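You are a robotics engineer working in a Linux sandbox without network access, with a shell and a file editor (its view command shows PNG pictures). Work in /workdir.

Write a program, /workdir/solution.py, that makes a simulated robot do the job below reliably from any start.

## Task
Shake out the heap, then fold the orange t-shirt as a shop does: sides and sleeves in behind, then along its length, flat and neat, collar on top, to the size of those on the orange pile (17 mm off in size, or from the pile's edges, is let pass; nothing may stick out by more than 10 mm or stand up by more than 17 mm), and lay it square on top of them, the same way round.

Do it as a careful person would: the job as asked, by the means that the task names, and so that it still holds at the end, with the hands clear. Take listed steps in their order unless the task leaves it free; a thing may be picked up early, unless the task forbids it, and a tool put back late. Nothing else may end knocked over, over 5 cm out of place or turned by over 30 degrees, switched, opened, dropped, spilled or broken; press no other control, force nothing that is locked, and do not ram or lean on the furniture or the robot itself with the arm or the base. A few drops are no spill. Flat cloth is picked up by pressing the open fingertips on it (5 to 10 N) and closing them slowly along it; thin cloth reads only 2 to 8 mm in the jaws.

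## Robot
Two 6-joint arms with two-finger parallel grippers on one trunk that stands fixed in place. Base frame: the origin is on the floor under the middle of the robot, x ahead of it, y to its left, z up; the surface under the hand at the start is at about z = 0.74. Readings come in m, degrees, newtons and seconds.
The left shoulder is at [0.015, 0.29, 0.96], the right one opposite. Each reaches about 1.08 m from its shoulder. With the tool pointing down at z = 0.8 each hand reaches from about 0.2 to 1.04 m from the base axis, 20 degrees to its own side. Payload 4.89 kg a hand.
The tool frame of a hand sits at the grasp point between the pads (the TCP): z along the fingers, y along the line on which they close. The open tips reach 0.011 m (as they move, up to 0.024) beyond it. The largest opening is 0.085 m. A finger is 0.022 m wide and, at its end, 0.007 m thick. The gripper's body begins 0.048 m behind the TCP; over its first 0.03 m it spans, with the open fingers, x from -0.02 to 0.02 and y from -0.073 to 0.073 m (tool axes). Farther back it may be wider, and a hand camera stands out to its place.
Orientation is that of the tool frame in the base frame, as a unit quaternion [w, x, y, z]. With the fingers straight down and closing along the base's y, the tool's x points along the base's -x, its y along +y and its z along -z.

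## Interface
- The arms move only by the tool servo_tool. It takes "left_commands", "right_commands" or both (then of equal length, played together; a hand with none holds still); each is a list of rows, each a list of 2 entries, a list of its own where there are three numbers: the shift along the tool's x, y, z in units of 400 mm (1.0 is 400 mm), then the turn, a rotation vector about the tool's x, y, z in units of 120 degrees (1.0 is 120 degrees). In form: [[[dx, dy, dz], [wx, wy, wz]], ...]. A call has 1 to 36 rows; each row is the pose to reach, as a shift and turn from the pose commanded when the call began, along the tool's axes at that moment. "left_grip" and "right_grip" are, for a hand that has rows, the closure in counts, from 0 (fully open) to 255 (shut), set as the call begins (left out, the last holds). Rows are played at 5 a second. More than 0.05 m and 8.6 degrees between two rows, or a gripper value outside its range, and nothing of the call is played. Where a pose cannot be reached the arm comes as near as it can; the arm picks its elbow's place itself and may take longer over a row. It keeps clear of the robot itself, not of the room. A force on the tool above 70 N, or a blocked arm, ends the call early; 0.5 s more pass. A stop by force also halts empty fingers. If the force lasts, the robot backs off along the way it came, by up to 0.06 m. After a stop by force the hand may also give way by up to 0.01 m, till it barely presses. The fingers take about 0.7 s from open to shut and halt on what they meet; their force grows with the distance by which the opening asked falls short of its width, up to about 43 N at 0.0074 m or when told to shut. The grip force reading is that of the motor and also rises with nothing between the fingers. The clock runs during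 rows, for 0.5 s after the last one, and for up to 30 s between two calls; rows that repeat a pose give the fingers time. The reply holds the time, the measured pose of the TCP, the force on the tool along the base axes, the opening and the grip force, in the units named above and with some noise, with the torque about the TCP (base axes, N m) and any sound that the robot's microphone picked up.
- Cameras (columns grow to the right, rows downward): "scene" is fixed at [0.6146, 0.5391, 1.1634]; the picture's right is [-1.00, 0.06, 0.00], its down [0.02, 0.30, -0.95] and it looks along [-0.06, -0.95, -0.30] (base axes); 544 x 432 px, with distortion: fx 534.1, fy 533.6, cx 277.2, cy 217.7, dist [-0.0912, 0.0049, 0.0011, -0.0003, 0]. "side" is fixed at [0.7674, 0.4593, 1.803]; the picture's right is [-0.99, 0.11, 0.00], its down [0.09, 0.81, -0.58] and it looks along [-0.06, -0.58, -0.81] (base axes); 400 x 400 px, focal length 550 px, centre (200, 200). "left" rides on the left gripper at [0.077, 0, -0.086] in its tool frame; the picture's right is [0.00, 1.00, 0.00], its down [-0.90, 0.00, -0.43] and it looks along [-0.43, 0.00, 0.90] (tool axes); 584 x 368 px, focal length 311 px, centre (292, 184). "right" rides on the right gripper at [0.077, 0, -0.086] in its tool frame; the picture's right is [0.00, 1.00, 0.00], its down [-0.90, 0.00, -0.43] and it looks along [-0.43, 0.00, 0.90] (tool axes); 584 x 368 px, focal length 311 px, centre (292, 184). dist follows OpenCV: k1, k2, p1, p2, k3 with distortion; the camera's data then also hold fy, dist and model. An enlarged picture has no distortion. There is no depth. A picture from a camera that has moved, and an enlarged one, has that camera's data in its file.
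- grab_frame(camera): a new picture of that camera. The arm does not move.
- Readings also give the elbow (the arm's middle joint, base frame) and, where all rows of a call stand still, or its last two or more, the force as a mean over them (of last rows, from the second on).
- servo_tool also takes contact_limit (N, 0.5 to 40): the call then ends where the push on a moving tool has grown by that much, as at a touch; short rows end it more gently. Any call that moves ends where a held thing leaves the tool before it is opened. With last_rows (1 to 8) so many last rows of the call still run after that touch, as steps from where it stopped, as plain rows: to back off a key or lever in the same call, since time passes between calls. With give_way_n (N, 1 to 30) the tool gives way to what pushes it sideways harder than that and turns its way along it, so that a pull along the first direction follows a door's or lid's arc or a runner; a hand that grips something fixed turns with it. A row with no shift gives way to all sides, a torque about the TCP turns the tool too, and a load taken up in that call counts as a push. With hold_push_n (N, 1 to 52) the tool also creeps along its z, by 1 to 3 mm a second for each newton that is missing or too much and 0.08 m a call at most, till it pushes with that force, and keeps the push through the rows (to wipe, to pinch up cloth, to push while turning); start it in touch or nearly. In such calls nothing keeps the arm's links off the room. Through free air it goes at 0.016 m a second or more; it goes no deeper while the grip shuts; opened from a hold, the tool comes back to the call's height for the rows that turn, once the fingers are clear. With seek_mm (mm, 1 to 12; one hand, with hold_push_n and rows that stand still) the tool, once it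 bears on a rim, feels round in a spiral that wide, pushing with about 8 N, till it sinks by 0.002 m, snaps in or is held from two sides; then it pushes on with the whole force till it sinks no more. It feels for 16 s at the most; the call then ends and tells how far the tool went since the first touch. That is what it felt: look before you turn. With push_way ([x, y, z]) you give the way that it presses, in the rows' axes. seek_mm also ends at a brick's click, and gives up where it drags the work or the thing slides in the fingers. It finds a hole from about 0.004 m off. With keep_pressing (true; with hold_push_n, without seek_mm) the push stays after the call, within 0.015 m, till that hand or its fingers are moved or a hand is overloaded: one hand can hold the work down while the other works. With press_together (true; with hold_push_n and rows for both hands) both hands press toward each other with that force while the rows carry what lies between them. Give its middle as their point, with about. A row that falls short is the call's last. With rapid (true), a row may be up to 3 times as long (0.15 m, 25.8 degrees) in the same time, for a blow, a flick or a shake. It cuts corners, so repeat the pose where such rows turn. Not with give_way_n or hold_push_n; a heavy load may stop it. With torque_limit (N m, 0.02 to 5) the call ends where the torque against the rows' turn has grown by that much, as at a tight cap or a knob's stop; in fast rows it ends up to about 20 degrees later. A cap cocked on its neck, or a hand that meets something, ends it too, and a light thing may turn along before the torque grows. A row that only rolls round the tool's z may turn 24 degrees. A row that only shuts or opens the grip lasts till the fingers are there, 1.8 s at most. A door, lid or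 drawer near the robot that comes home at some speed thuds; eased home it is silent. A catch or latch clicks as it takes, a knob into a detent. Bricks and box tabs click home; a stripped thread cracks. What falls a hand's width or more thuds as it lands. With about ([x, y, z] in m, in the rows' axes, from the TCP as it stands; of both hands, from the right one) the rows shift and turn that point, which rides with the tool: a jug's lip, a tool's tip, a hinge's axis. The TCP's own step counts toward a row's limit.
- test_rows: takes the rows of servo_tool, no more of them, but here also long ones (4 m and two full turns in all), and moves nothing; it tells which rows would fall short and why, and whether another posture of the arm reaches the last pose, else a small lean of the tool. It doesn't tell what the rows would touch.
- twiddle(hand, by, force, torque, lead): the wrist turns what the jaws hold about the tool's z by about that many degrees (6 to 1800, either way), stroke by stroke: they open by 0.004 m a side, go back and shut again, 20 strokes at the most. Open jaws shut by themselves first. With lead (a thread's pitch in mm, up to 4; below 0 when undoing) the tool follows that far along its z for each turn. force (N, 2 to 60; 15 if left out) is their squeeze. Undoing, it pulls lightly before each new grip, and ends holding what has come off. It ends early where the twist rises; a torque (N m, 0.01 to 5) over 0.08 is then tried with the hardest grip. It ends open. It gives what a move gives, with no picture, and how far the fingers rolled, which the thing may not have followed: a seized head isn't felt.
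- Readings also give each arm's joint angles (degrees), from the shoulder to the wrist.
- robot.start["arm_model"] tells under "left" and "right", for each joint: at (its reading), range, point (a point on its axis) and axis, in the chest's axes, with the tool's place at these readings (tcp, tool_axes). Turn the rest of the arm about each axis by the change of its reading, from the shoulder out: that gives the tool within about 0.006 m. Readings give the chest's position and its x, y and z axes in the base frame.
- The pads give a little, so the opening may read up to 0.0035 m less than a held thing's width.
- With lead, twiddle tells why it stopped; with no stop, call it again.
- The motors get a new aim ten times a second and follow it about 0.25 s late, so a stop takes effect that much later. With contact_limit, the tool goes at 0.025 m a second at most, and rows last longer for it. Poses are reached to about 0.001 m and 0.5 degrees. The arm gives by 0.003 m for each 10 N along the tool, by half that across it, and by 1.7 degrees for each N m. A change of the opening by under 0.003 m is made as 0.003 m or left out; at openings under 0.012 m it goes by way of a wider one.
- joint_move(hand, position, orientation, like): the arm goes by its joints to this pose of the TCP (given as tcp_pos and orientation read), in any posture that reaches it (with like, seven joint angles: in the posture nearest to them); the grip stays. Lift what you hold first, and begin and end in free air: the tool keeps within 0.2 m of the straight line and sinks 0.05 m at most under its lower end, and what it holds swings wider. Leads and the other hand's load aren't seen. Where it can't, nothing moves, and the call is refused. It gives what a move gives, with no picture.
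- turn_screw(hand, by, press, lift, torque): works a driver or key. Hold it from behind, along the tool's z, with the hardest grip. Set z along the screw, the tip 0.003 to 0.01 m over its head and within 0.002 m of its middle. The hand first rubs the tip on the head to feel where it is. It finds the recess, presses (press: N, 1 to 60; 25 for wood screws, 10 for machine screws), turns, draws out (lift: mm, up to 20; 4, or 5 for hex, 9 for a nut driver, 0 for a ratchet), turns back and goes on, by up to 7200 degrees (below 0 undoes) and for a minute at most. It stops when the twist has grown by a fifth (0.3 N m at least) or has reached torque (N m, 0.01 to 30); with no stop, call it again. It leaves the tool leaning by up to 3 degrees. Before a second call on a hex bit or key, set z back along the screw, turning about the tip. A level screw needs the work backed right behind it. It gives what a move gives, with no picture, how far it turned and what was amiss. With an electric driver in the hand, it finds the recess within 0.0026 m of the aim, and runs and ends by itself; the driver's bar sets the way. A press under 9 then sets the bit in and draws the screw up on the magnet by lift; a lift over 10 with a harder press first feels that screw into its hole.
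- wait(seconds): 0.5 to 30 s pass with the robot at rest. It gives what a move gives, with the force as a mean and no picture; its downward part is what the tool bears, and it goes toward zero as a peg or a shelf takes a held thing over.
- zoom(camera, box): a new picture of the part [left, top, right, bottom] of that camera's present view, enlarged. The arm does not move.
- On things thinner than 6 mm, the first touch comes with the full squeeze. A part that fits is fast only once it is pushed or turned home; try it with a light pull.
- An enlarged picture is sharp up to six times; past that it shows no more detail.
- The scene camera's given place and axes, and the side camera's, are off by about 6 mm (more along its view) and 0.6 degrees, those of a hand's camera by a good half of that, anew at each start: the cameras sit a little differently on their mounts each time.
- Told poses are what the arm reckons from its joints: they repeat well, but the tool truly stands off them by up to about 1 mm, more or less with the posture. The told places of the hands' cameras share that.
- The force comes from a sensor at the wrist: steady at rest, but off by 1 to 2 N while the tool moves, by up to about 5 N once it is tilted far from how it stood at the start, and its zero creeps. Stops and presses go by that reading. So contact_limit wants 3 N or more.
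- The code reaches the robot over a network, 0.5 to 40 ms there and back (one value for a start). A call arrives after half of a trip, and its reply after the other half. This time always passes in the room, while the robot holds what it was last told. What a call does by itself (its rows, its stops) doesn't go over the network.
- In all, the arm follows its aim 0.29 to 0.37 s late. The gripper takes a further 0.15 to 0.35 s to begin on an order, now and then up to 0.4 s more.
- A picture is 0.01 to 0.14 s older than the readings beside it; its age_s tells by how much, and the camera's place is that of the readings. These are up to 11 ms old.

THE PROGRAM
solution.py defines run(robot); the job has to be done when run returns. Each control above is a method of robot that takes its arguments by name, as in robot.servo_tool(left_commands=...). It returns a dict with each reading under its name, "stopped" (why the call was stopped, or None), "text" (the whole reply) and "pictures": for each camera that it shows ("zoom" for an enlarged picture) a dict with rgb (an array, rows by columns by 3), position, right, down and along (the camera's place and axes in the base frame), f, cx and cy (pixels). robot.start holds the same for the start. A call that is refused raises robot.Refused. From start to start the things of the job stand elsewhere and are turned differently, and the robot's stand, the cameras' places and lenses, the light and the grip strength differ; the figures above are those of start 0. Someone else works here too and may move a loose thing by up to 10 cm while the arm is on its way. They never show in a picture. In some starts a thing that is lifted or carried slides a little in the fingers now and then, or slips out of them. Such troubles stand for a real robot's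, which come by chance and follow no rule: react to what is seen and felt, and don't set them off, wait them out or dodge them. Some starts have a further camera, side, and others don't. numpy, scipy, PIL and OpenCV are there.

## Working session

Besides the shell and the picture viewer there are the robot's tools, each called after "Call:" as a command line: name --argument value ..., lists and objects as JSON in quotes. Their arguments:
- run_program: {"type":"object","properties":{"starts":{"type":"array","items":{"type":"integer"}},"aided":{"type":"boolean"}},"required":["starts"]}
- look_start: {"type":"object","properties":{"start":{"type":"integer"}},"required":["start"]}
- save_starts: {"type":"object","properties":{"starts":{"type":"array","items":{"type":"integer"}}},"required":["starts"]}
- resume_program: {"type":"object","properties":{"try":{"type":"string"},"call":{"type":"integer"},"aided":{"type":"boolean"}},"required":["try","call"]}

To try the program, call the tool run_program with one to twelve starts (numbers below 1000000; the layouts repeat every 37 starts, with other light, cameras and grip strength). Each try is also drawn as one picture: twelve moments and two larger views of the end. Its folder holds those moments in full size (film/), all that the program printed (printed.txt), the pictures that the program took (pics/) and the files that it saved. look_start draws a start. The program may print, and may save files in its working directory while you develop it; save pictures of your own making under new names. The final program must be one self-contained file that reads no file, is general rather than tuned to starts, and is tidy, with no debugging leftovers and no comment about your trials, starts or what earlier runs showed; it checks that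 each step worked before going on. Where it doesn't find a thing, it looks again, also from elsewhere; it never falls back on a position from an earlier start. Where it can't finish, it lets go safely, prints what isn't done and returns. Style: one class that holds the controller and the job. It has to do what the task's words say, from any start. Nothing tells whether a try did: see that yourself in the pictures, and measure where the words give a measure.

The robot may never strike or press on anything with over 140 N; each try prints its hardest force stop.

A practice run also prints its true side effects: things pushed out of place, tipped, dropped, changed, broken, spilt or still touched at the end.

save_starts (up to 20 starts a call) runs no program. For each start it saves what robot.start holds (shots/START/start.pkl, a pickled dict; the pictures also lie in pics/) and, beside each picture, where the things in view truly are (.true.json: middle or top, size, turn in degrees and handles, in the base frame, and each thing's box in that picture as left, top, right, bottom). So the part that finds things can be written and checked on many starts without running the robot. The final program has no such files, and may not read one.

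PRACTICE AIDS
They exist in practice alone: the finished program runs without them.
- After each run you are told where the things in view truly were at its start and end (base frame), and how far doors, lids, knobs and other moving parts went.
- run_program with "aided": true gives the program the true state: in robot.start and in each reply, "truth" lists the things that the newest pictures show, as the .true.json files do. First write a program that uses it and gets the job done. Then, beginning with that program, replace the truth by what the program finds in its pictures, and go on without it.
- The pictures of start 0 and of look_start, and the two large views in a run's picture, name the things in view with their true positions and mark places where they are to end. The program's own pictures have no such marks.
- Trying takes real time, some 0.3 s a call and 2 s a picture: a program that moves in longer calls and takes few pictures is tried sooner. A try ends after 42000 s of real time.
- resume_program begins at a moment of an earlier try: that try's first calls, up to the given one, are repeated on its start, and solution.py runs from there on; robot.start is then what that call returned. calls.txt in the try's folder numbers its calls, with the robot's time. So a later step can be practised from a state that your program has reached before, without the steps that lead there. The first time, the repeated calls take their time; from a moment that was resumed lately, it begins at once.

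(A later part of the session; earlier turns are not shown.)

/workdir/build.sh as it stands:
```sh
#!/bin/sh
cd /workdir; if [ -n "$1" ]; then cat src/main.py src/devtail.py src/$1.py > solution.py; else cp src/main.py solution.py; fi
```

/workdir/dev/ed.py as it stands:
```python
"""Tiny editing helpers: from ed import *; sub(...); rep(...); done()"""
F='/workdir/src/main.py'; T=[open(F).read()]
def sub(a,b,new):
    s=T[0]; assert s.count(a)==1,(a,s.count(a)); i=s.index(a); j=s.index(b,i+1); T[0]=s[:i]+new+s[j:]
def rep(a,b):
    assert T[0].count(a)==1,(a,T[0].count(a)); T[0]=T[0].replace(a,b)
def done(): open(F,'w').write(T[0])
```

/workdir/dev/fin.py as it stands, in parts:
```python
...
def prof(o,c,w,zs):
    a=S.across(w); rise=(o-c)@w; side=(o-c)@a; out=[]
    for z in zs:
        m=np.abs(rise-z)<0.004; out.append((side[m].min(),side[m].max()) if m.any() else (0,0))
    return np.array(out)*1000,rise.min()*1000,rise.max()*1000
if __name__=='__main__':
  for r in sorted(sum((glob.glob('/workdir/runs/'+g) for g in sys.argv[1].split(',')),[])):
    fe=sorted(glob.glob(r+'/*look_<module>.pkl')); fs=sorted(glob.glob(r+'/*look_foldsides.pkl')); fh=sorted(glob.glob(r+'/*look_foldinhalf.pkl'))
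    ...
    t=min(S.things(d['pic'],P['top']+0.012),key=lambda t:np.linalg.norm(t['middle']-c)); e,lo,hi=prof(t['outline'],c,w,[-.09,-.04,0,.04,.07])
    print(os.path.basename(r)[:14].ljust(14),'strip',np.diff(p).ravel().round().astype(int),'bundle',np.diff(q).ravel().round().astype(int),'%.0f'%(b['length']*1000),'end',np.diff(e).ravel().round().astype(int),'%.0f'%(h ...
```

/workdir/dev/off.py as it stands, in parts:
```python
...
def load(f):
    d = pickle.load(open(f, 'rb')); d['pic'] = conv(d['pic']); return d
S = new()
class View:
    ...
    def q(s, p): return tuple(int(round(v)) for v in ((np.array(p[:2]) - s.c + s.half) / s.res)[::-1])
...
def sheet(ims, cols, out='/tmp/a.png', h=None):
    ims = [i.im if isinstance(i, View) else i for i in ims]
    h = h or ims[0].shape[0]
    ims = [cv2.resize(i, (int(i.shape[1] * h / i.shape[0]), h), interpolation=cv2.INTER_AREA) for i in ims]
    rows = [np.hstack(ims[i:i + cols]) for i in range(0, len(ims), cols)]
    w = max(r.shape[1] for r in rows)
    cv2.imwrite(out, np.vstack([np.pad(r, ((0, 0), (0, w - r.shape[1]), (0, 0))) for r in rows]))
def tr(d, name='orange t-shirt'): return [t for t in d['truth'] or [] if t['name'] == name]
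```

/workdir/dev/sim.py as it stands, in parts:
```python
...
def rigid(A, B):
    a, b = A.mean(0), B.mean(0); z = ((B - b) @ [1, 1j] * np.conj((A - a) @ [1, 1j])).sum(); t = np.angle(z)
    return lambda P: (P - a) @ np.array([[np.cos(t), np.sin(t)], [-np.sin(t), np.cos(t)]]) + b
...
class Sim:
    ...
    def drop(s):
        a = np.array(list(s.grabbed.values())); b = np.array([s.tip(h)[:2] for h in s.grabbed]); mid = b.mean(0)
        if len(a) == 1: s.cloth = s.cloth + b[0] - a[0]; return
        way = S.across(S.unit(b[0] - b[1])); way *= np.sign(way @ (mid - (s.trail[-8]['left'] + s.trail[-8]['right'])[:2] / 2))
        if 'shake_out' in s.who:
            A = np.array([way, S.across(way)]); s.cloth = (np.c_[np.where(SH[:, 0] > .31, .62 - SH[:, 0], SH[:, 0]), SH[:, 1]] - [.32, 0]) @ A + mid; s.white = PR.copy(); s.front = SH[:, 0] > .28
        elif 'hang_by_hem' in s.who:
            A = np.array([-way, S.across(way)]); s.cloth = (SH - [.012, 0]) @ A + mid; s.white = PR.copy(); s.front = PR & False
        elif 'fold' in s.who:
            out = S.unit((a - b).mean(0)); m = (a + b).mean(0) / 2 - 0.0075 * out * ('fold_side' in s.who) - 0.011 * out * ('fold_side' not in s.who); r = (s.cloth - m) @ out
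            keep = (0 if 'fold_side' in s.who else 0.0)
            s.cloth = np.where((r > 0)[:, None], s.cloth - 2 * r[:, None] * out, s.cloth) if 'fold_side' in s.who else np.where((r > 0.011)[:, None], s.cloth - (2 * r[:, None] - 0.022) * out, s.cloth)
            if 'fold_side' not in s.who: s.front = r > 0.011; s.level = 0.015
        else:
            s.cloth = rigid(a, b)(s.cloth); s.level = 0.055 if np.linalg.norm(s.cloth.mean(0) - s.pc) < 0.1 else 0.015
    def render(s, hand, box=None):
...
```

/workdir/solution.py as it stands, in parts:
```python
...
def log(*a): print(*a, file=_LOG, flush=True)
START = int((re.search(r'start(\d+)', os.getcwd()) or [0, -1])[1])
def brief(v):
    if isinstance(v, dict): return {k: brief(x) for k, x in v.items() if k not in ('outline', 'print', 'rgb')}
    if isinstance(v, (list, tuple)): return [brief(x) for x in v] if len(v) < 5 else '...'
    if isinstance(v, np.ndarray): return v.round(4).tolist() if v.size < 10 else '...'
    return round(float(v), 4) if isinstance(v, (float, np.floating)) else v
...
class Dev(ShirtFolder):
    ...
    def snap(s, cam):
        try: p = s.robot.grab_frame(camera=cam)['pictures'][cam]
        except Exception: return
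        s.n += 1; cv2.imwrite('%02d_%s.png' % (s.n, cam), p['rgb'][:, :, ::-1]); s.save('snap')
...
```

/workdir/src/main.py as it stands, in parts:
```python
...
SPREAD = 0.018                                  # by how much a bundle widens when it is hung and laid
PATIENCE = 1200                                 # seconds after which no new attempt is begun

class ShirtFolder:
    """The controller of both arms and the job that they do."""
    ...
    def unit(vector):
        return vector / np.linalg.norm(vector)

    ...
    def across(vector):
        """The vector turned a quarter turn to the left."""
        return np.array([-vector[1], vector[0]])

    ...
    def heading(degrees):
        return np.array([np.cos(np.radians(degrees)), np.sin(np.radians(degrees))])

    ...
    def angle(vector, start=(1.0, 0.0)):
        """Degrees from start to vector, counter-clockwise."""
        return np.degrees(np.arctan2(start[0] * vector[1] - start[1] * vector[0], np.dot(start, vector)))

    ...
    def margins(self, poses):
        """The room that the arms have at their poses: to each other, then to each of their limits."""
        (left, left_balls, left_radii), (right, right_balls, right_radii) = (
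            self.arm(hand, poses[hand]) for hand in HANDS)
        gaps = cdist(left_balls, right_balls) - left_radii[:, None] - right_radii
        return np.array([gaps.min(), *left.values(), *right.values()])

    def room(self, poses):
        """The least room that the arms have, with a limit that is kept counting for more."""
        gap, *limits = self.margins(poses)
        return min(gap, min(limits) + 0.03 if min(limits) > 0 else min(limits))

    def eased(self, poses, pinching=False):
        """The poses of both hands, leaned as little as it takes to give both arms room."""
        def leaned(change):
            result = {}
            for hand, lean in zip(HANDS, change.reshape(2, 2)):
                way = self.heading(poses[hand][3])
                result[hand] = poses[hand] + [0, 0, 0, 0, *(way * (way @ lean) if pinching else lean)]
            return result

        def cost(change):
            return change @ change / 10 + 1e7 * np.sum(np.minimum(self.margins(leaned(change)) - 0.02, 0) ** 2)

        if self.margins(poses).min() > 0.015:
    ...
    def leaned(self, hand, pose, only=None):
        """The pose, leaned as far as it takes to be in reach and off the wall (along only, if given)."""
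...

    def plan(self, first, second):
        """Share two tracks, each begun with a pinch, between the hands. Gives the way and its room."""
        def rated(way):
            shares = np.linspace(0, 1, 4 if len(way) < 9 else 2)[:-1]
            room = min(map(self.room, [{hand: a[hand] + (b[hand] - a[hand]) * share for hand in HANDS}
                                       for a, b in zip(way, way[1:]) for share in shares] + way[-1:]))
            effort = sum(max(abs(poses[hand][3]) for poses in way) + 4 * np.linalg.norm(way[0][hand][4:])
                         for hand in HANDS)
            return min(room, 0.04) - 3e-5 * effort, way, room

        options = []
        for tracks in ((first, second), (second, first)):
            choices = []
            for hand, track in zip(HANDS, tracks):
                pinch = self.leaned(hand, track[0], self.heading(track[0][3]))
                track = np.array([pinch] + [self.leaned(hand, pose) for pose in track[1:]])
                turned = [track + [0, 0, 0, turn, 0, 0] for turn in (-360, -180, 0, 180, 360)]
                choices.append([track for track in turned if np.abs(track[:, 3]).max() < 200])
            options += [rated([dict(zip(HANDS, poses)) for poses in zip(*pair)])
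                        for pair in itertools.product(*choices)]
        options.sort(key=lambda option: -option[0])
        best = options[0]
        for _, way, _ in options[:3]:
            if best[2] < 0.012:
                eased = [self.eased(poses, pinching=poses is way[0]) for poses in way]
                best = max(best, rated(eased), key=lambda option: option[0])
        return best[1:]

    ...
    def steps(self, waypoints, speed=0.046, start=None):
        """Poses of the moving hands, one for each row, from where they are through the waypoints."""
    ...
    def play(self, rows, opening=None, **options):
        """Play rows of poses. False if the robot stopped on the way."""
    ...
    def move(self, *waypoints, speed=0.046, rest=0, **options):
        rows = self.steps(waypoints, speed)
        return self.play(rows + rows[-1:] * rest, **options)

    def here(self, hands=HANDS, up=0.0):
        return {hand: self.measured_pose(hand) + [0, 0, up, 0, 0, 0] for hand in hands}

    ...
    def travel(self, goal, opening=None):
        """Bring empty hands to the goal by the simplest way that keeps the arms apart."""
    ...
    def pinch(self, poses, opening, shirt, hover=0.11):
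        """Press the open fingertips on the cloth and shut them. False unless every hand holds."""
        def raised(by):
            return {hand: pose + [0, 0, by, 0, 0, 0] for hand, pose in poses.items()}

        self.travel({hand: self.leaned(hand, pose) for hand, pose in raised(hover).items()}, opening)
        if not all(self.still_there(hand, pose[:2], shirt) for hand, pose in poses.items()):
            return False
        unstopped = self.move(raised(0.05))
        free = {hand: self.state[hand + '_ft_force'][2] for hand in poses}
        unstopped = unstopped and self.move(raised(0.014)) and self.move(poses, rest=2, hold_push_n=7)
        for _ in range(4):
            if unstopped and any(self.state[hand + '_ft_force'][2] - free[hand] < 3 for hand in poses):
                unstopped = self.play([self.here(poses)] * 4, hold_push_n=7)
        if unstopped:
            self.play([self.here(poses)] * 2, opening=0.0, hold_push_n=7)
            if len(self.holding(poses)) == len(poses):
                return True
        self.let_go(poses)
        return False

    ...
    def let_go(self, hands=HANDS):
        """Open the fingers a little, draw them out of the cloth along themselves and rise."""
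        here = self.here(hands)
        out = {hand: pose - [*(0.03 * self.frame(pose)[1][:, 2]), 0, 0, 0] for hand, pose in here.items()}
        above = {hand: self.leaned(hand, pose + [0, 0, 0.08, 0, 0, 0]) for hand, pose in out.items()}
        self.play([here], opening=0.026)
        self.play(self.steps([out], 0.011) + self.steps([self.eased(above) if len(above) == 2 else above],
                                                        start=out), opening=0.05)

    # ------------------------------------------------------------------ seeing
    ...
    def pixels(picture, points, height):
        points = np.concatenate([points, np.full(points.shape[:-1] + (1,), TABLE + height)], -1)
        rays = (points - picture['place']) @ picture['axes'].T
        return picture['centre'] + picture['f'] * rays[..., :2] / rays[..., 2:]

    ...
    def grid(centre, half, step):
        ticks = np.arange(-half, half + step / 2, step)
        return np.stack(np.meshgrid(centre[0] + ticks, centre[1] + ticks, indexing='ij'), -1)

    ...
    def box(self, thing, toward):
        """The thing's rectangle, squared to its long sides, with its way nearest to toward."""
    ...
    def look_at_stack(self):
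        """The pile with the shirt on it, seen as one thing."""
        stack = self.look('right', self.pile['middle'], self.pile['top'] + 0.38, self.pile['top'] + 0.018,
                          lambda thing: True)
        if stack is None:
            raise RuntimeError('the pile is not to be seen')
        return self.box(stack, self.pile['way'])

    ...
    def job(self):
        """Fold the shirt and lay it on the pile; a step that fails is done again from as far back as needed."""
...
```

```bash
cd /workdir && PYTHONPATH=dev python3 - <<'E'
from ed import *
rep('''    def plan(self, first, second):''','''    def raised(self, poses, by):
        """The poses of one or both hands, raised and leaned as it then takes to give the arms room."""
        poses = {hand: self.leaned(hand, pose + [0, 0, by, 0, 0, 0]) for hand, pose in poses.items()}
        return self.eased(poses) if len(poses) == 2 else poses

    def plan(self, first, second):''')
rep('''        def raised(by):
            return {hand: pose + [0, 0, by, 0, 0, 0] for hand, pose in poses.items()}

        self.travel({hand: self.leaned(hand, pose) for hand, pose in raised(hover).items()}, opening)
''','''        def over(by):
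            return {hand: pose + [0, 0, by, 0, 0, 0] for hand, pose in poses.items()}

        self.travel(self.raised(poses, hover), opening)
''')
rep("self.move(raised(0.05))","self.move(over(0.05))"); rep("self.move(raised(0.014))","self.move(over(0.014))")
rep('''        above = {hand: self.leaned(hand, pose + [0, 0, 0.08, 0, 0, 0]) for hand, pose in out.items()}
''','')
rep('''        self.play(self.steps([out], 0.011) + self.steps([self.eased(above) if len(above) == 2 else above],
                                                        start=out), opening=0.05)
''','''        self.play(self.steps([out], 0.011) + self.steps([self.raised(out, 0.08)], start=out), opening=0.05)
''')
done()
s=open('/workdir/dev/sim.py').read()
s=s.replace("s.cloth = rigid(a, b)(s.cloth); s.level","s.cloth = rigid(a, b)(s.cloth); s.cloth = s.cloth - 0.017 * S.unit(s.cloth.mean(0) - mid); s.level")
open('/workdir/dev/sim.py','w').write(s)
E
(OMP_NUM_THREADS=1 python3 dev/sim.py | cut -c1-130 | grep -v '^L[0-9]* ok' | head -24)
cat > src/x3.py <<'E'
SPREAD = {40: 0.016, 41: 0.022, 45: 0.016, 53: 0.022, 67: 0.016, 69: 0.022}.get(START, SPREAD)
MODE = {40: 'relay', 41: 'strip', 53: 'refold', 67: 'drop', 69: 'slip'}.get(START)
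class X(Dev):
    once = True
    def fire(s, mode):
        if MODE == mode and s.once: s.once = False; log('FORCED', mode); return True
    def carry(s, *w, **k):
        lay = any(f.function == 'move_bundle' for f in inspect.stack(0))
        if lay and k.get('speed') == 0.025:
            s.snap('scene'); s.snap('side')
            if s.fire('drop'): s.let_go(); return False
        return super().carry(*w, **k)
    def shake(s):
        if s.fire('slip'): s.play([s.here(['left'])] * 4, opening=0.05); return False
        return super().shake()
    def fold_sides(s, *a):
        r = super().fold_sides(*a); return None if r and s.fire('strip') else r
    def pat_flat(s, stack):
        r = super().pat_flat(stack); s.look_at_stack()
        return False if s.fire('relay') or s.fire('refold') else r
    def look_at_bundle(s):
        r = super().look_at_bundle()
        if MODE == 'refold' and s.once is False: s.once = None; return None
        return r
def run(robot):
    s = X(robot); s.run(); log('pile', brief(s.pile), brief(s.camera_turn)); s.snap('scene')
E
sed -i 's/^PATIENCE = 1200 /PATIENCE = 1200 /' src/main.py; sed -i '1i PATIENCE = 520' src/x3.py; ./build.sh x3; python3 -c "import ast;ast.parse(open('solution.py').read())"
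```

```text
   tight 141 move_bundle [-0.007  0.061  0.02   0.094] [ 0.69 -0.48  1.04] [ 0.75 -0.61  1.06]
   tight 142 move_bundle [-0.005  0.161  0.046  0.045] [ 0.49 -0.57  0.82] [ 0.54 -0.71  0.83]
   tight 143 move_bundle [-0.004  0.39   0.046  0.045] [ 0.49 -0.57  0.8 ] [ 0.54 -0.71  0.81]
   tight 144 move_bundle>let_go [-0.004  0.39   0.046  0.045] [ 0.49 -0.57  0.8 ] [ 0.54 -0.71  0.81]
   tight 145 move_bundle>let_go [0.006 0.361 0.054 0.047] [ 0.48 -0.55  0.9 ] [ 0.54 -0.7   0.92]
   tight 27 open_out>shake_out>pinch [0.008 0.091 0.035 0.205] [ 0.7  -0.23  0.82] [ 0.87 -0.35  0.82]
L14 FAIL the shirt lies on the pile, but not square and flat in [] t=694 calls=609 pics=200 cpu=55 ext [-0.113 -0.086] [0.118 0.08
   tight 123 fold_in_half>fold>let_go [0.083 0.007 0.047 0.238] [0.81 0.19 0.89] [0.81 0.06 0.89]
   tight 27 open_out>shake_out>pinch [0.008 0.084 0.052 0.148] [ 0.71 -0.24  0.82] [ 0.88 -0.36  0.82]
   tight 149 move_bundle [ 0.179  0.677  0.016 -0.003] [ 0.39 -0.37  0.8 ] [ 0.45 -0.49  0.81]
   tight 150 move_bundle>let_go [ 0.179  0.677  0.016 -0.003] [ 0.39 -0.37  0.8 ] [ 0.45 -0.49  0.81]
```

```bash
cd /workdir && cat > /tmp/v.py <<'E'
import sys; sys.path.insert(0,'/workdir/dev')
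from off import *
import sim,off
np.set_printoptions(precision=3,suppress=True,linewidth=200)
off.M.PATIENCE=300
for n in map(int,sys.argv[1:]):
  r=sim.Sim(n); s=off.M.ShirtFolder(r); P=s.plan; last=[]
  def plan(*a):
    x=P(*a); last[:]=[a,x]; return x
  s.plan=plan
  for k in ('lies_square','pat_flat'):
    def w(st,f=getattr(s,k),k=k):
        x=f(st); print(k,x,round(st['length'],3),round(st['width'],3),round(s.pile['length'],3),round(s.pile['width'],3),s.pile['top']); return x
    setattr(s,k,w)
  try: s.job()
  except RuntimeError as e: print(e)
  print(n,last[1][1],s.wall,r.wall,r.notes)
  if any('move_bundle' in t for t in r.notes):
    for p in last[1][0][3:]: print(p['left'],p['right'],s.margins(p))
E
OMP_NUM_THREADS=1 python3 /tmp/v.py 14 29 30 19
```

```text
lies_square True 0.233 0.175 0.225 0.184 0.036000000000000004
pat_flat False 0.233 0.175 0.225 0.184 0.036000000000000004
the shirt lies on the pile, but not square and flat
14 0.01873366385649733 -0.5814141355019405 -0.59 []
lies_square True 0.231 0.174 0.224 0.184 0.036000000000000004
pat_flat True 0.231 0.174 0.224 0.184 0.036000000000000004
29 0.0167108252186397 -0.5874062632248276 -0.592 []
lies_square True 0.233 0.175 0.225 0.184 0.036000000000000004
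pat_flat True 0.233 0.175 0.225 0.184 0.036000000000000004
30 0.015843220428708917 -0.5696185013292545 -0.584 ['tight 149 move_bundle [ 0.179  0.677  0.016 -0.003] [ 0.39 -0.37  0.8 ] [ 0.45 -0.49  0.81]', 'tight 150 move_bundle>let_go [ 0.179  0.677  0.016 -0.003] [ 0.39 -0.37  0.8 ] [ 0.45 -0.49  0.81]']
[  0.575  -0.262   0.296 -56.206  -0.866  27.646] [  0.648  -0.372   0.296 -56.206   1.101  11.54 ] [0.02  0.117 0.329 0.294 0.165 0.232 0.254 0.064 0.165]
[  0.493  -0.316   0.181 -56.206  -0.471  26.865] [  0.566  -0.426   0.181 -56.206   0.97   10.582] [0.02  0.159 0.344 0.24  0.165 0.372 0.269 0.02  0.165]
[  0.41   -0.371   0.086 -56.206  -0.681  38.565] [  0.483  -0.481   0.086 -56.206   3.252  21.537] [0.021 0.207 0.359 0.187 0.105 0.488 0.274 0.02  0.13 ]
[  0.385  -0.387   0.07  -56.206  20.16   67.622] [  0.458  -0.498   0.07  -56.206 -32.047  14.149] [0.016 0.191 0.325 0.174 0.02  0.685 0.313 0.014 0.096]
lies_square True 0.232 0.174 0.225 0.184 0.036000000000000004
pat_flat True 0.232 0.174 0.225 0.184 0.036000000000000004
19 0.016825166898551108 -0.5866616581158518 -0.594 []
```

```bash
cd /workdir && PYTHONPATH=dev python3 - <<'E'
from ed import *
rep('''            return change @ change / 10 + 1e7 * np.sum(np.minimum(self.margins(leaned(change)) - 0.02, 0) ** 2)
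''','''            margins = self.margins(leaned(change))
            return change @ change / 10 + sum(weight * np.sum(np.minimum(margins - wanted, 0) ** 2)
                                              for wanted, weight in ((0.02, 6e5), (0.008, 3e7)))
''')
done()
E
grep -n "def check" -A14 dev/kin.py | head -30; sed -i "s/if any('move_bundle' in t for t in r.notes):/if 1:/; s/last\[1\]\[0\]\[3:\]/last[1][0][-2:]/; s/print(k,x,round.*; return x/return x/" /tmp/v.py; OMP_NUM_THREADS=1 python3 /tmp/v.py 30 29 19 16 20 26 32 34
```

```text
24:def check(L, Rr):
25-    ml, cl = arm('left', *L); mr, cr = arm('right', *Rr)
26-    (A, ra), (B, rb) = pts(cl), pts(cr)
27-    return ml, mr, (np.linalg.norm(A[:, None] - B[None], axis=2) - ra[:, None] - rb[None]).min()
28-if __name__ == '__main__':
29-    m, c = arm('left', [0.5502, 0.1086, 1.043], ori()); print(m, np.round(c[0][1], 3), np.round(c[2][1], 3))
30-    print(arm('right', [0.665, -0.0232, 1.2614], ori())[0])
30 0.015046160325585364 -0.5696185013292545 -0.584 []
[  0.41   -0.371   0.086 -56.206  -3.935  32.387] [  0.483  -0.481   0.086 -56.206   6.272  21.751] [0.019 0.195 0.36  0.186 0.115 0.473 0.272 0.02  0.128]
[  0.385  -0.387   0.07  -56.206  -2.976  33.754] [  0.458  -0.498   0.07  -56.206  10.434  24.998] [0.018 0.194 0.355 0.17  0.097 0.486 0.272 0.018 0.106]
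29 0.016227415078953995 -0.5874062632248276 -0.592 []
[  0.39   -0.389   0.086 -60.04   -4.547  32.691] [  0.454  -0.501   0.086 -60.04    4.901  19.314] [0.019 0.188 0.357 0.186 0.113 0.509 0.276 0.02  0.132]
[  0.364  -0.404   0.07  -60.04    3.305  42.834] [  0.428  -0.516   0.07  -60.04   -0.808  19.99 ] [0.019 0.202 0.357 0.172 0.08  0.57  0.288 0.019 0.119]
19 0.016487199149587153 -0.5866616581158518 -0.594 []
[  0.464  -0.374   0.086 -59.369  -4.664  30.22 ] [  0.53   -0.487   0.086 -59.369   5.548  18.504] [0.019 0.16  0.348 0.199 0.117 0.43  0.268 0.02  0.132]
[  0.438  -0.389   0.07  -59.369  -6.084  33.031] [  0.504  -0.502   0.07  -59.369   6.278  21.433] [0.019 0.171 0.353 0.185 0.095 0.459 0.27  0.02  0.113]
16 0.01974542342951273 -0.6338263291864124 -0.64 []
[  0.482  -0.432   0.087 -78.257   0.294  26.401] [  0.508  -0.56    0.087 101.743  -1.407  23.215] [0.021 0.079 0.311 0.188 0.125 0.487 0.108 0.02  0.138]
[  0.453  -0.438   0.071 -78.257   1.643  29.204] [  0.479  -0.566   0.071 101.743  -2.474  25.795] [0.02  0.096 0.315 0.183 0.104 0.528 0.104 0.019 0.121]
20 0.013568211941227162 -0.6783205581691932 -0.686 []
[  0.407  -0.404   0.086 -60.822  -1.033  23.978] [  0.47   -0.521   0.086 119.178  -0.602  13.987] [0.021 0.132 0.353 0.259 0.132 0.516 0.072 0.083 0.139]
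[  0.38   -0.419   0.07  -60.822  -1.033  23.978] [  0.444  -0.536   0.07  119.178  -0.602  13.987] [0.014 0.131 0.357 0.245 0.116 0.546 0.064 0.076 0.123]
26 0.01640777423114755 -0.7925751604238482 -0.79 []
[  0.387  -0.537   0.086 -56.2    -0.762  33.818] [  0.461  -0.648   0.086 -56.2     0.154   5.952] [0.039 0.049 0.345 0.243 0.114 0.473 0.336 0.09  0.143]
[  0.362  -0.554   0.07  -56.2    -2.205  33.988] [  0.436  -0.665   0.07  -56.2     1.102   6.83 ] [0.04  0.044 0.341 0.226 0.097 0.491 0.342 0.087 0.126]
32 0.017166207512489706 -0.6325754700498465 -0.646 []
[  0.477  -0.445   0.086 -87.571   4.268  29.964] [ 0.481 -0.575  0.086 92.429 -4.206 30.88 ] [0.02  0.074 0.294 0.174 0.116 0.533 0.123 0.019 0.132]
[  0.447  -0.446   0.07  -87.571   3.986  31.073] [ 0.451 -0.576  0.07  92.429 -3.587 31.17 ] [0.02  0.093 0.297 0.174 0.098 0.565 0.119 0.019 0.116]
34 0.017471769688330727 -0.7238585273924582 -0.738 []
[  0.339  -0.458   0.086 -77.53   -1.263  25.509] [  0.367  -0.589   0.086 -77.53   -1.21   12.264] [0.02  0.114 0.331 0.252 0.126 0.602 0.296 0.112 0.143]
[  0.31   -0.464   0.07  -77.53    0.735  28.33 ] [  0.338  -0.595   0.07  -77.53   -1.698   9.676] [0.027 0.126 0.335 0.246 0.104 0.629 0.31  0.106 0.128]
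```

```bash
cd /workdir && sed -i 's/^PATIENCE = 520/PATIENCE = 600/' src/x3.py && ./build.sh x3
```

```text
(no output)
```

Call:
run_program --starts '[40,41,45,53,67,69]' --aided true

```text
start 40: the program ran to its end; ended at 529 s after 365 calls; force stops 0; side effects: none; picture: runs/013_start40/film.png
truly, at the start (base frame, m): orange t-shirt middle [0.728, -0.131, 0.772], its own corners (two of the hem, then the upper outer ends) [[0.649, -0.139, 0.741], [0.721, -0.128, 0.741], [0.781, -0.228, 0.741], [0.67, -0.057, 0.741]], the middle of its top edge [0.812, -0.15, 0.745], 20% lying open; folded orange t-shirt middle [0.409, -0.283, 0.771], turned -91.0 degrees; folded orange t-shirt middle [0.419, -0.28, 0.75], turned -93.0 degrees
truly, at the end (base frame, m): orange t-shirt middle [0.397, -0.279, 0.793], its own corners (two of the hem, then the upper outer ends) [[0.472, -0.253, 0.786], [0.455, -0.334, 0.789], [0.43, -0.382, 0.778], [0.428, -0.274, 0.787]], the middle of its top edge [0.517, -0.267, 0.783], 29% lying open; folded orange t-shirt middle [0.41, -0.283, 0.771], turned -91.0 degrees; folded orange t-shirt middle [0.419, -0.28, 0.75], turned -93.0 degrees

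start 41: the program ran to its end; ended at 390 s after 277 calls; force stops 0; side effects: none; picture: runs/013_start41/film.png
truly, at the start (base frame, m): orange t-shirt middle [0.734, -0.171, 0.772], its own corners (two of the hem, then the upper outer ends) [[0.656, -0.186, 0.741], [0.727, -0.169, 0.741], [0.795, -0.263, 0.741], [0.67, -0.102, 0.741]], the middle of its top edge [0.82, -0.184, 0.745], 21% lying open; folded orange t-shirt middle [0.52, -0.426, 0.771], turned -97.0 degrees; folded orange t-shirt middle [0.53, -0.429, 0.75], turned -99.0 degrees
truly, at the end (base frame, m): orange t-shirt middle [0.516, -0.422, 0.794], its own corners (two of the hem, then the upper outer ends) [[0.597, -0.42, 0.784], [0.585, -0.449, 0.791], [0.552, -0.506, 0.785], [0.533, -0.419, 0.789]], the middle of its top edge [0.633, -0.432, 0.783], 27% lying open; folded orange t-shirt middle [0.52, -0.426, 0.771], turned -97.0 degrees; folded orange t-shirt middle [0.53, -0.429, 0.75], turned -99.0 degrees

start 45: the program ran to its end; ended at 311 s after 214 calls; force stops 0; side effects: none; picture: runs/013_start45/film.png
truly, at the start (base frame, m): orange t-shirt middle [0.821, -0.335, 0.772], its own corners (two of the hem, then the upper outer ends) [[0.748, -0.367, 0.741], [0.813, -0.334, 0.741], [0.902, -0.409, 0.741], [0.742, -0.283, 0.741]], the middle of its top edge [0.907, -0.326, 0.745], 20% lying open; folded orange t-shirt middle [0.601, -0.622, 0.771], turned -68.0 degrees; folded orange t-shirt middle [0.609, -0.614, 0.75], turned -70.0 degrees
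truly, at the end (base frame, m): orange t-shirt middle [0.647, -0.609, 0.802], its own corners (two of the hem, then the upper outer ends) [[0.655, -0.586, 0.784], [0.663, -0.621, 0.785], [0.613, -0.666, 0.791], [0.615, -0.609, 0.791]], the middle of its top edge [0.691, -0.58, 0.783], 19% lying open; dust cap middle [0.585, 0.51, 0.76], turned -90.0 degrees; focus lens middle [0.65, 0.51, 0.763], turned -90.0 degrees; lens parts board middle [0.65, 0.545, 0.751], turned -90.0 degrees; air nozzle middle [0.715, 0.51, 0.775], turned -90.0 degrees; seal ring middle [0.65, 0.58, 0.763], turned -90.0 degrees; lens tube middle [0.715, 0.58, 0.775], turned -90.0 degrees; folded orange t-shirt middle [0.596, -0.627, 0.771], turned -68.0 degrees; folded orange t-shirt middle [0.606, -0.618, 0.75], turned -70.0 degrees
Not done: the loose shirt is not to be seen.

start 53: the program ran to its end; ended at 308 s after 223 calls; force stops 0; side effects: none; picture: runs/013_start53/film.png
truly, at the start (base frame, m): orange t-shirt middle [0.733, -0.256, 0.772], its own corners (two of the hem, then the upper outer ends) [[0.654, -0.261, 0.741], [0.726, -0.252, 0.741], [0.783, -0.354, 0.741], [0.677, -0.179, 0.741]], the middle of its top edge [0.817, -0.277, 0.745], 20% lying open; folded orange t-shirt middle [0.553, -0.485, 0.771], turned -79.0 degrees; folded orange t-shirt middle [0.563, -0.473, 0.75], turned -82.0 degrees
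truly, at the end (base frame, m): orange t-shirt middle [0.518, -0.468, 0.792], its own corners (two of the hem, then the upper outer ends) [[0.591, -0.447, 0.789], [0.585, -0.5, 0.79], [0.564, -0.534, 0.793], [0.519, -0.413, 0.789]], the middle of its top edge [0.637, -0.441, 0.783], 28% lying open; folded orange t-shirt middle [0.554, -0.496, 0.771], turned -80.0 degrees; folded orange t-shirt middle [0.565, -0.481, 0.75], turned -82.0 degrees
Not done: the loose shirt is not to be seen.

start 67: the program ran to its end; ended at 606 s after 377 calls; force stops 0; side effects: none; picture: runs/013_start67/film.png
truly, at the start (base frame, m): orange t-shirt middle [0.752, -0.121, 0.772], its own corners (two of the hem, then the upper outer ends) [[0.673, -0.116, 0.741], [0.746, -0.117, 0.741], [0.79, -0.225, 0.741], [0.706, -0.038, 0.741]], the middle of its top edge [0.833, -0.153, 0.745], 21% lying open; folded orange t-shirt middle [0.495, -0.392, 0.771], turned -56.0 degrees; folded orange t-shirt middle [0.5, -0.387, 0.75], turned -59.0 degrees
truly, at the end (base frame, m): orange t-shirt middle [0.43, 0.013, 0.753], its own corners (two of the hem, then the upper outer ends) [[0.406, 0.27, 0.748], [0.518, 0.034, 0.753], [0.514, -0.124, 0.746], [0.526, 0.067, 0.741]], the middle of its top edge [0.42, -0.154, 0.747], 36% lying open; folded orange t-shirt middle [0.495, -0.392, 0.771], turned -56.0 degrees; folded orange t-shirt middle [0.5, -0.387, 0.75], turned -59.0 degrees
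Not done: the shirt does not come to lie flat.

start 69: the program ran to its end; ended at 388 s after 268 calls; force stops 0; side effects: none; picture: runs/013_start69/film.png
truly, at the start (base frame, m): orange t-shirt middle [0.762, -0.151, 0.772], its own corners (two of the hem, then the upper outer ends) [[0.686, -0.176, 0.741], [0.754, -0.149, 0.741], [0.835, -0.234, 0.741], [0.689, -0.091, 0.741]], the middle of its top edge [0.848, -0.151, 0.745], 21% lying open; folded orange t-shirt middle [0.538, -0.507, 0.771], turned -88.0 degrees; folded orange t-shirt middle [0.548, -0.503, 0.75], turned -91.0 degrees
truly, at the end (base frame, m): orange t-shirt middle [0.526, -0.513, 0.795], its own corners (two of the hem, then the upper outer ends) [[0.6, -0.486, 0.794], [0.596, -0.53, 0.786], [0.555, -0.547, 0.797], [0.534, -0.488, 0.8]], the middle of its top edge [0.645, -0.507, 0.783], 27% lying open; folded orange t-shirt middle [0.538, -0.507, 0.771], turned -88.0 degrees; folded orange t-shirt middle [0.548, -0.503, 0.75], turned -91.0 degrees
```

```bash
cd /workdir && for s in 40 41 45 53 67 69; do echo "== $s"; grep -E '^= (side_edge|look_at_bundle|move_bundle|lies_square|pat_flat|shake_out|fetch|hang_by_hem|pinch F|fold_sides|lies_flat T)|NOT|STOP|FORCED' runs/013_start$s/log.txt | sed -E "s/^(#[0-9]+ \[[^]]*\] t=[0-9.]+).*STOP (.{0,60}).*/\1 STOP \2/; s/^= (look_at_bundle|fold_sides) \{.*'length': ([0-9.]+), 'width': ([0-9.]+), 'body width': ([0-9.]+).*/= \1 \2 \3 \4/; s/^= side_edge \[.*/= side ok/" | cut -c1-110 | tr '\n' ';' | sed 's/= //g; s/stopped in row/row/g; s/: the force on the tool chang[^;]*//g'; echo; done; python3 dev/stages.py '013_*' 200 'look_(open|fold|lookat|job|<)'; python3 -c "
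import cv2; print(cv2.imread('/tmp/a.png').shape)"; ls runs/013_start40/*look*
```

```text
== 40
#32 [open_out>shake_out] t=40.9 STOP row 3 (right hand);shake_out True;hang_by_hem True;lies_flat True;side ok;side ok;fold_sides 0.442 0.165 0.1618;look_at_bundle 0.2372 0.1691 0.1608;#121 [move_bundle] t=179.6 STOP row 1 (right hand);move_bundle True;lies_square True;pat_flat True;FORCED relay;move_bundle True;look_at_bundle None;#209 [open_out>shake_out] t=301.9 STOP row 1 (right hand);shake_out True;hang_by_hem True;hang_by_hem True;lies_flat True;side ok;side ok;fold_sides 0.4518 0.166 0.1551;look_at_bundle 0.2424 0.1847 0.1601;#304 [move_bundle] t=456.1 STOP row 1 (left hand);move_bundle True;lies_square True;#351 [pat_flat>pat_flat>pat] t=518.1 STOP row 4 (right hand): the held thing left the tool;;pat_flat True;
== 41
shake_out True;hang_by_hem True;lies_flat True;side ok;side ok;fold_sides 0.4374 0.1705 0.1663;FORCED strip;shake_out True;hang_by_hem True;hang_by_hem True;lies_flat True;side ok;side ok;fold_sides 0.446 0.1625 0.1528;look_at_bundle 0.2316 0.1696 0.1596;#216 [move_bundle] t=318.0 STOP row 1 (right hand);move_bundle True;lies_square True;pat_flat True;
== 45
shake_out True;hang_by_hem True;lies_flat True;side ok;side ok;fold_sides 0.4538 0.1666 0.1595;look_at_bundle 0.2311 0.1745 0.1692;move_bundle True;lies_square True;pat_flat False;pinch False;move_bundle False;pinch False;move_bundle False;
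== 53
#36 [open_out>shake_out] t=43.0 STOP row 3 (left hand);shake_out True;hang_by_hem True;lies_flat True;side ok;side ok;fold_sides 0.4414 0.1587 0.1546;look_at_bundle 0.2415 0.1645 0.1565;#129 [move_bundle] t=178.8 STOP row 1 (left hand);move_bundle True;lies_square True;#156 [pat_flat>pat_flat>pat] t=213.7 STOP row 3 (right hand): the held thing left the tool;;pat_flat True;FORCED refold;pinch False;move_bundle False;NOT THERE left [ 0.43507782 -0.4349702 ];pinch False;move_bundle False;
== 67
#32 [open_out>shake_out] t=41.3 STOP row 3 (right hand);shake_out True;hang_by_hem True;lies_flat True;side ok;side ok;fold_sides 0.441 0.1657 0.1626;look_at_bundle 0.2404 0.1726 0.1651;FORCED drop;move_bundle False;look_at_bundle None;fetch None;#167 [open_out>shake_out] t=253.3 STOP row 1 (right hand);shake_out True;shake_out True;hang_by_hem True;shake_out True;#232 [open_out>hang_by_hem>pinch] t=358.2 STOP row 1 (left hand): the held thing left the tool; ;hang_by_hem True;hang_by_hem True;hang_by_hem True;shake_out True;hang_by_hem True;shake_out True;shake_out True;shake_out True;shake_out True;
== 69
FORCED slip;shake_out False;#67 [open_out>shake_out] t=85.6 STOP row 1 (right hand);shake_out True;#85 [open_out>shake_out] t=115.9 STOP row 1 (left hand);shake_out True;hang_by_hem True;hang_by_hem True;hang_by_hem True;lies_flat True;side ok;side ok;fold_sides 0.4403 0.1536 0.1504;look_at_bundle 0.2307 0.1564 0.1476;move_bundle True;lies_square True;pat_flat True;
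(1200, 4200, 3)
runs/013_start40/03_look_survey.pkl
runs/013_start40/04_look_openout.pkl
runs/013_start40/07_look_openout.pkl
runs/013_start40/08_look_openout.pkl
runs/013_start40/11_look_openout.pkl
runs/013_start40/14_look_foldsides.pkl
runs/013_start40/17_look_foldsides.pkl
runs/013_start40/20_look_lookatbundle.pkl
runs/013_start40/21_look_job.pkl
runs/013_start40/28_look_job.pkl
runs/013_start40/32_look_patflat.pkl
runs/013_start40/39_look_lookatbundle.pkl
runs/013_start40/40_look_openout.pkl
runs/013_start40/43_look_openout.pkl
runs/013_start40/46_look_openout.pkl
runs/013_start40/49_look_openout.pkl
runs/013_start40/52_look_foldsides.pkl
runs/013_start40/55_look_foldsides.pkl
runs/013_start40/58_look_lookatbundle.pkl
runs/013_start40/59_look_job.pkl
runs/013_start40/66_look_job.pkl
runs/013_start40/70_look_patflat.pkl
```

```bash
cd /workdir && cat > dev/ends3.py <<'E'
import sys; sys.path.insert(0,'/workdir/dev')
from off import *
from fin import prof
import os
ims=[]; pat=sys.argv[2] if len(sys.argv)>2 else 'look_patflat'
for r in sorted(sum((glob.glob('/workdir/runs/'+g) for g in sys.argv[1].split(',')),[])):
  for f in sorted(glob.glob(r+'/*'+pat+'.pkl')):
    d=load(f); P=d['pile']; T=sorted(tr(d,'folded orange t-shirt'),key=lambda t:-t['centre'][2])
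    c,w=(np.array(T[0]['centre'][:2]),S.heading(T[0]['yaw']+90)) if T else (P['centre'],P['way'])
    t=d['thing']; e,lo,hi=prof(t['outline'],c,w,[-.09,-.04,0,.04,.07]); b=S.box(t,w)
    print(os.path.basename(r)[9:],f[-19:-17],'w',np.diff(e).ravel().round().astype(int),'| %.0f %.0f  %.0f %.0f'%(lo,hi,e.min(),e.max()),'box %.0f %.0f turn %.1f pile %.0f %.0f'%(b['length']*1e3,b['width']*1e3,S.angle(b['way'],w),P['length']*1e3,P['width']*1e3),'top',[round((q['top_z']-.782)*1e3) for q in tr(d)])
    A=np.array([w,S.across(w)]); W=S.grid((0,0),0.15,0.001)@A+c
    im=cv2.remap(np.ascontiguousarray(d['pic']['rgb'][:,:,::-1]),(S.pixels(d['pic'],W,t['height'])-0.5).astype(np.float32),None,cv2.INTER_LINEAR)
    cv2.rectangle(im,(150-92,150-111),(150+92,150+111),(255,255,255),1); cv2.putText(im,os.path.basename(r),(4,14),0,0.5,(0,255,0)); ims.append(im)
sheet(ims,6)
E
python3 dev/ends3.py '013_*'; cp /tmp/a.png /tmp/b.png; python3 - <<'E'
import cv2,glob,numpy as np
ims=[]
for n in (40,41,45,53,67,69):
    f=sorted(glob.glob('/workdir/runs/013_start%d/*scene.png'%n))[0]; im=cv2.imread(f)
    hsv=cv2.cvtColor(im,cv2.COLOR_BGR2HSV); m=((hsv[...,0]<20)&(hsv[...,1]>130)&(hsv[...,2]>50)).astype(np.uint8)
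    k,l,st,c=cv2.connectedComponentsWithStats(m); i=1+st[1:,4].argmax(); 
    ims.append(cv2.resize(cv2.getRectSubPix(im,(150,220),(float(c[i][0]),float(c[i][1]))),(301,440),interpolation=cv2.INTER_CUBIC))
b=cv2.imread('/tmp/b.png'); cv2.imwrite('/tmp/a.png',np.vstack([np.hstack(ims),b[:301]]))
E
```

```text
40 32 w [168 176 183 186 190] | -120 118  -99 91 box 236 191 turn -2.0 pile 224 185 top [29]
40 70 w [173 177 191 191 190] | -120 116  -96 102 box 237 200 turn 0.5 pile 224 184 top [30]
41 48 w [166 170 174 179 179] | -114 123  -85 95 box 239 180 turn 2.2 pile 222 184 top [32]
45 32 w [164 168 171 179 186] | -108 130  -99 87 box 241 189 turn -3.7 pile 221 185 top [58]
53 32 w [188 192 197 200 198] | -130 110  -86 115 box 240 201 turn 0.8 pile 222 185 top [30]
69 44 w [163 168 178 185 189] | -121 114  -101 89 box 236 189 turn -4.3 pile 219 181 top [31]
```

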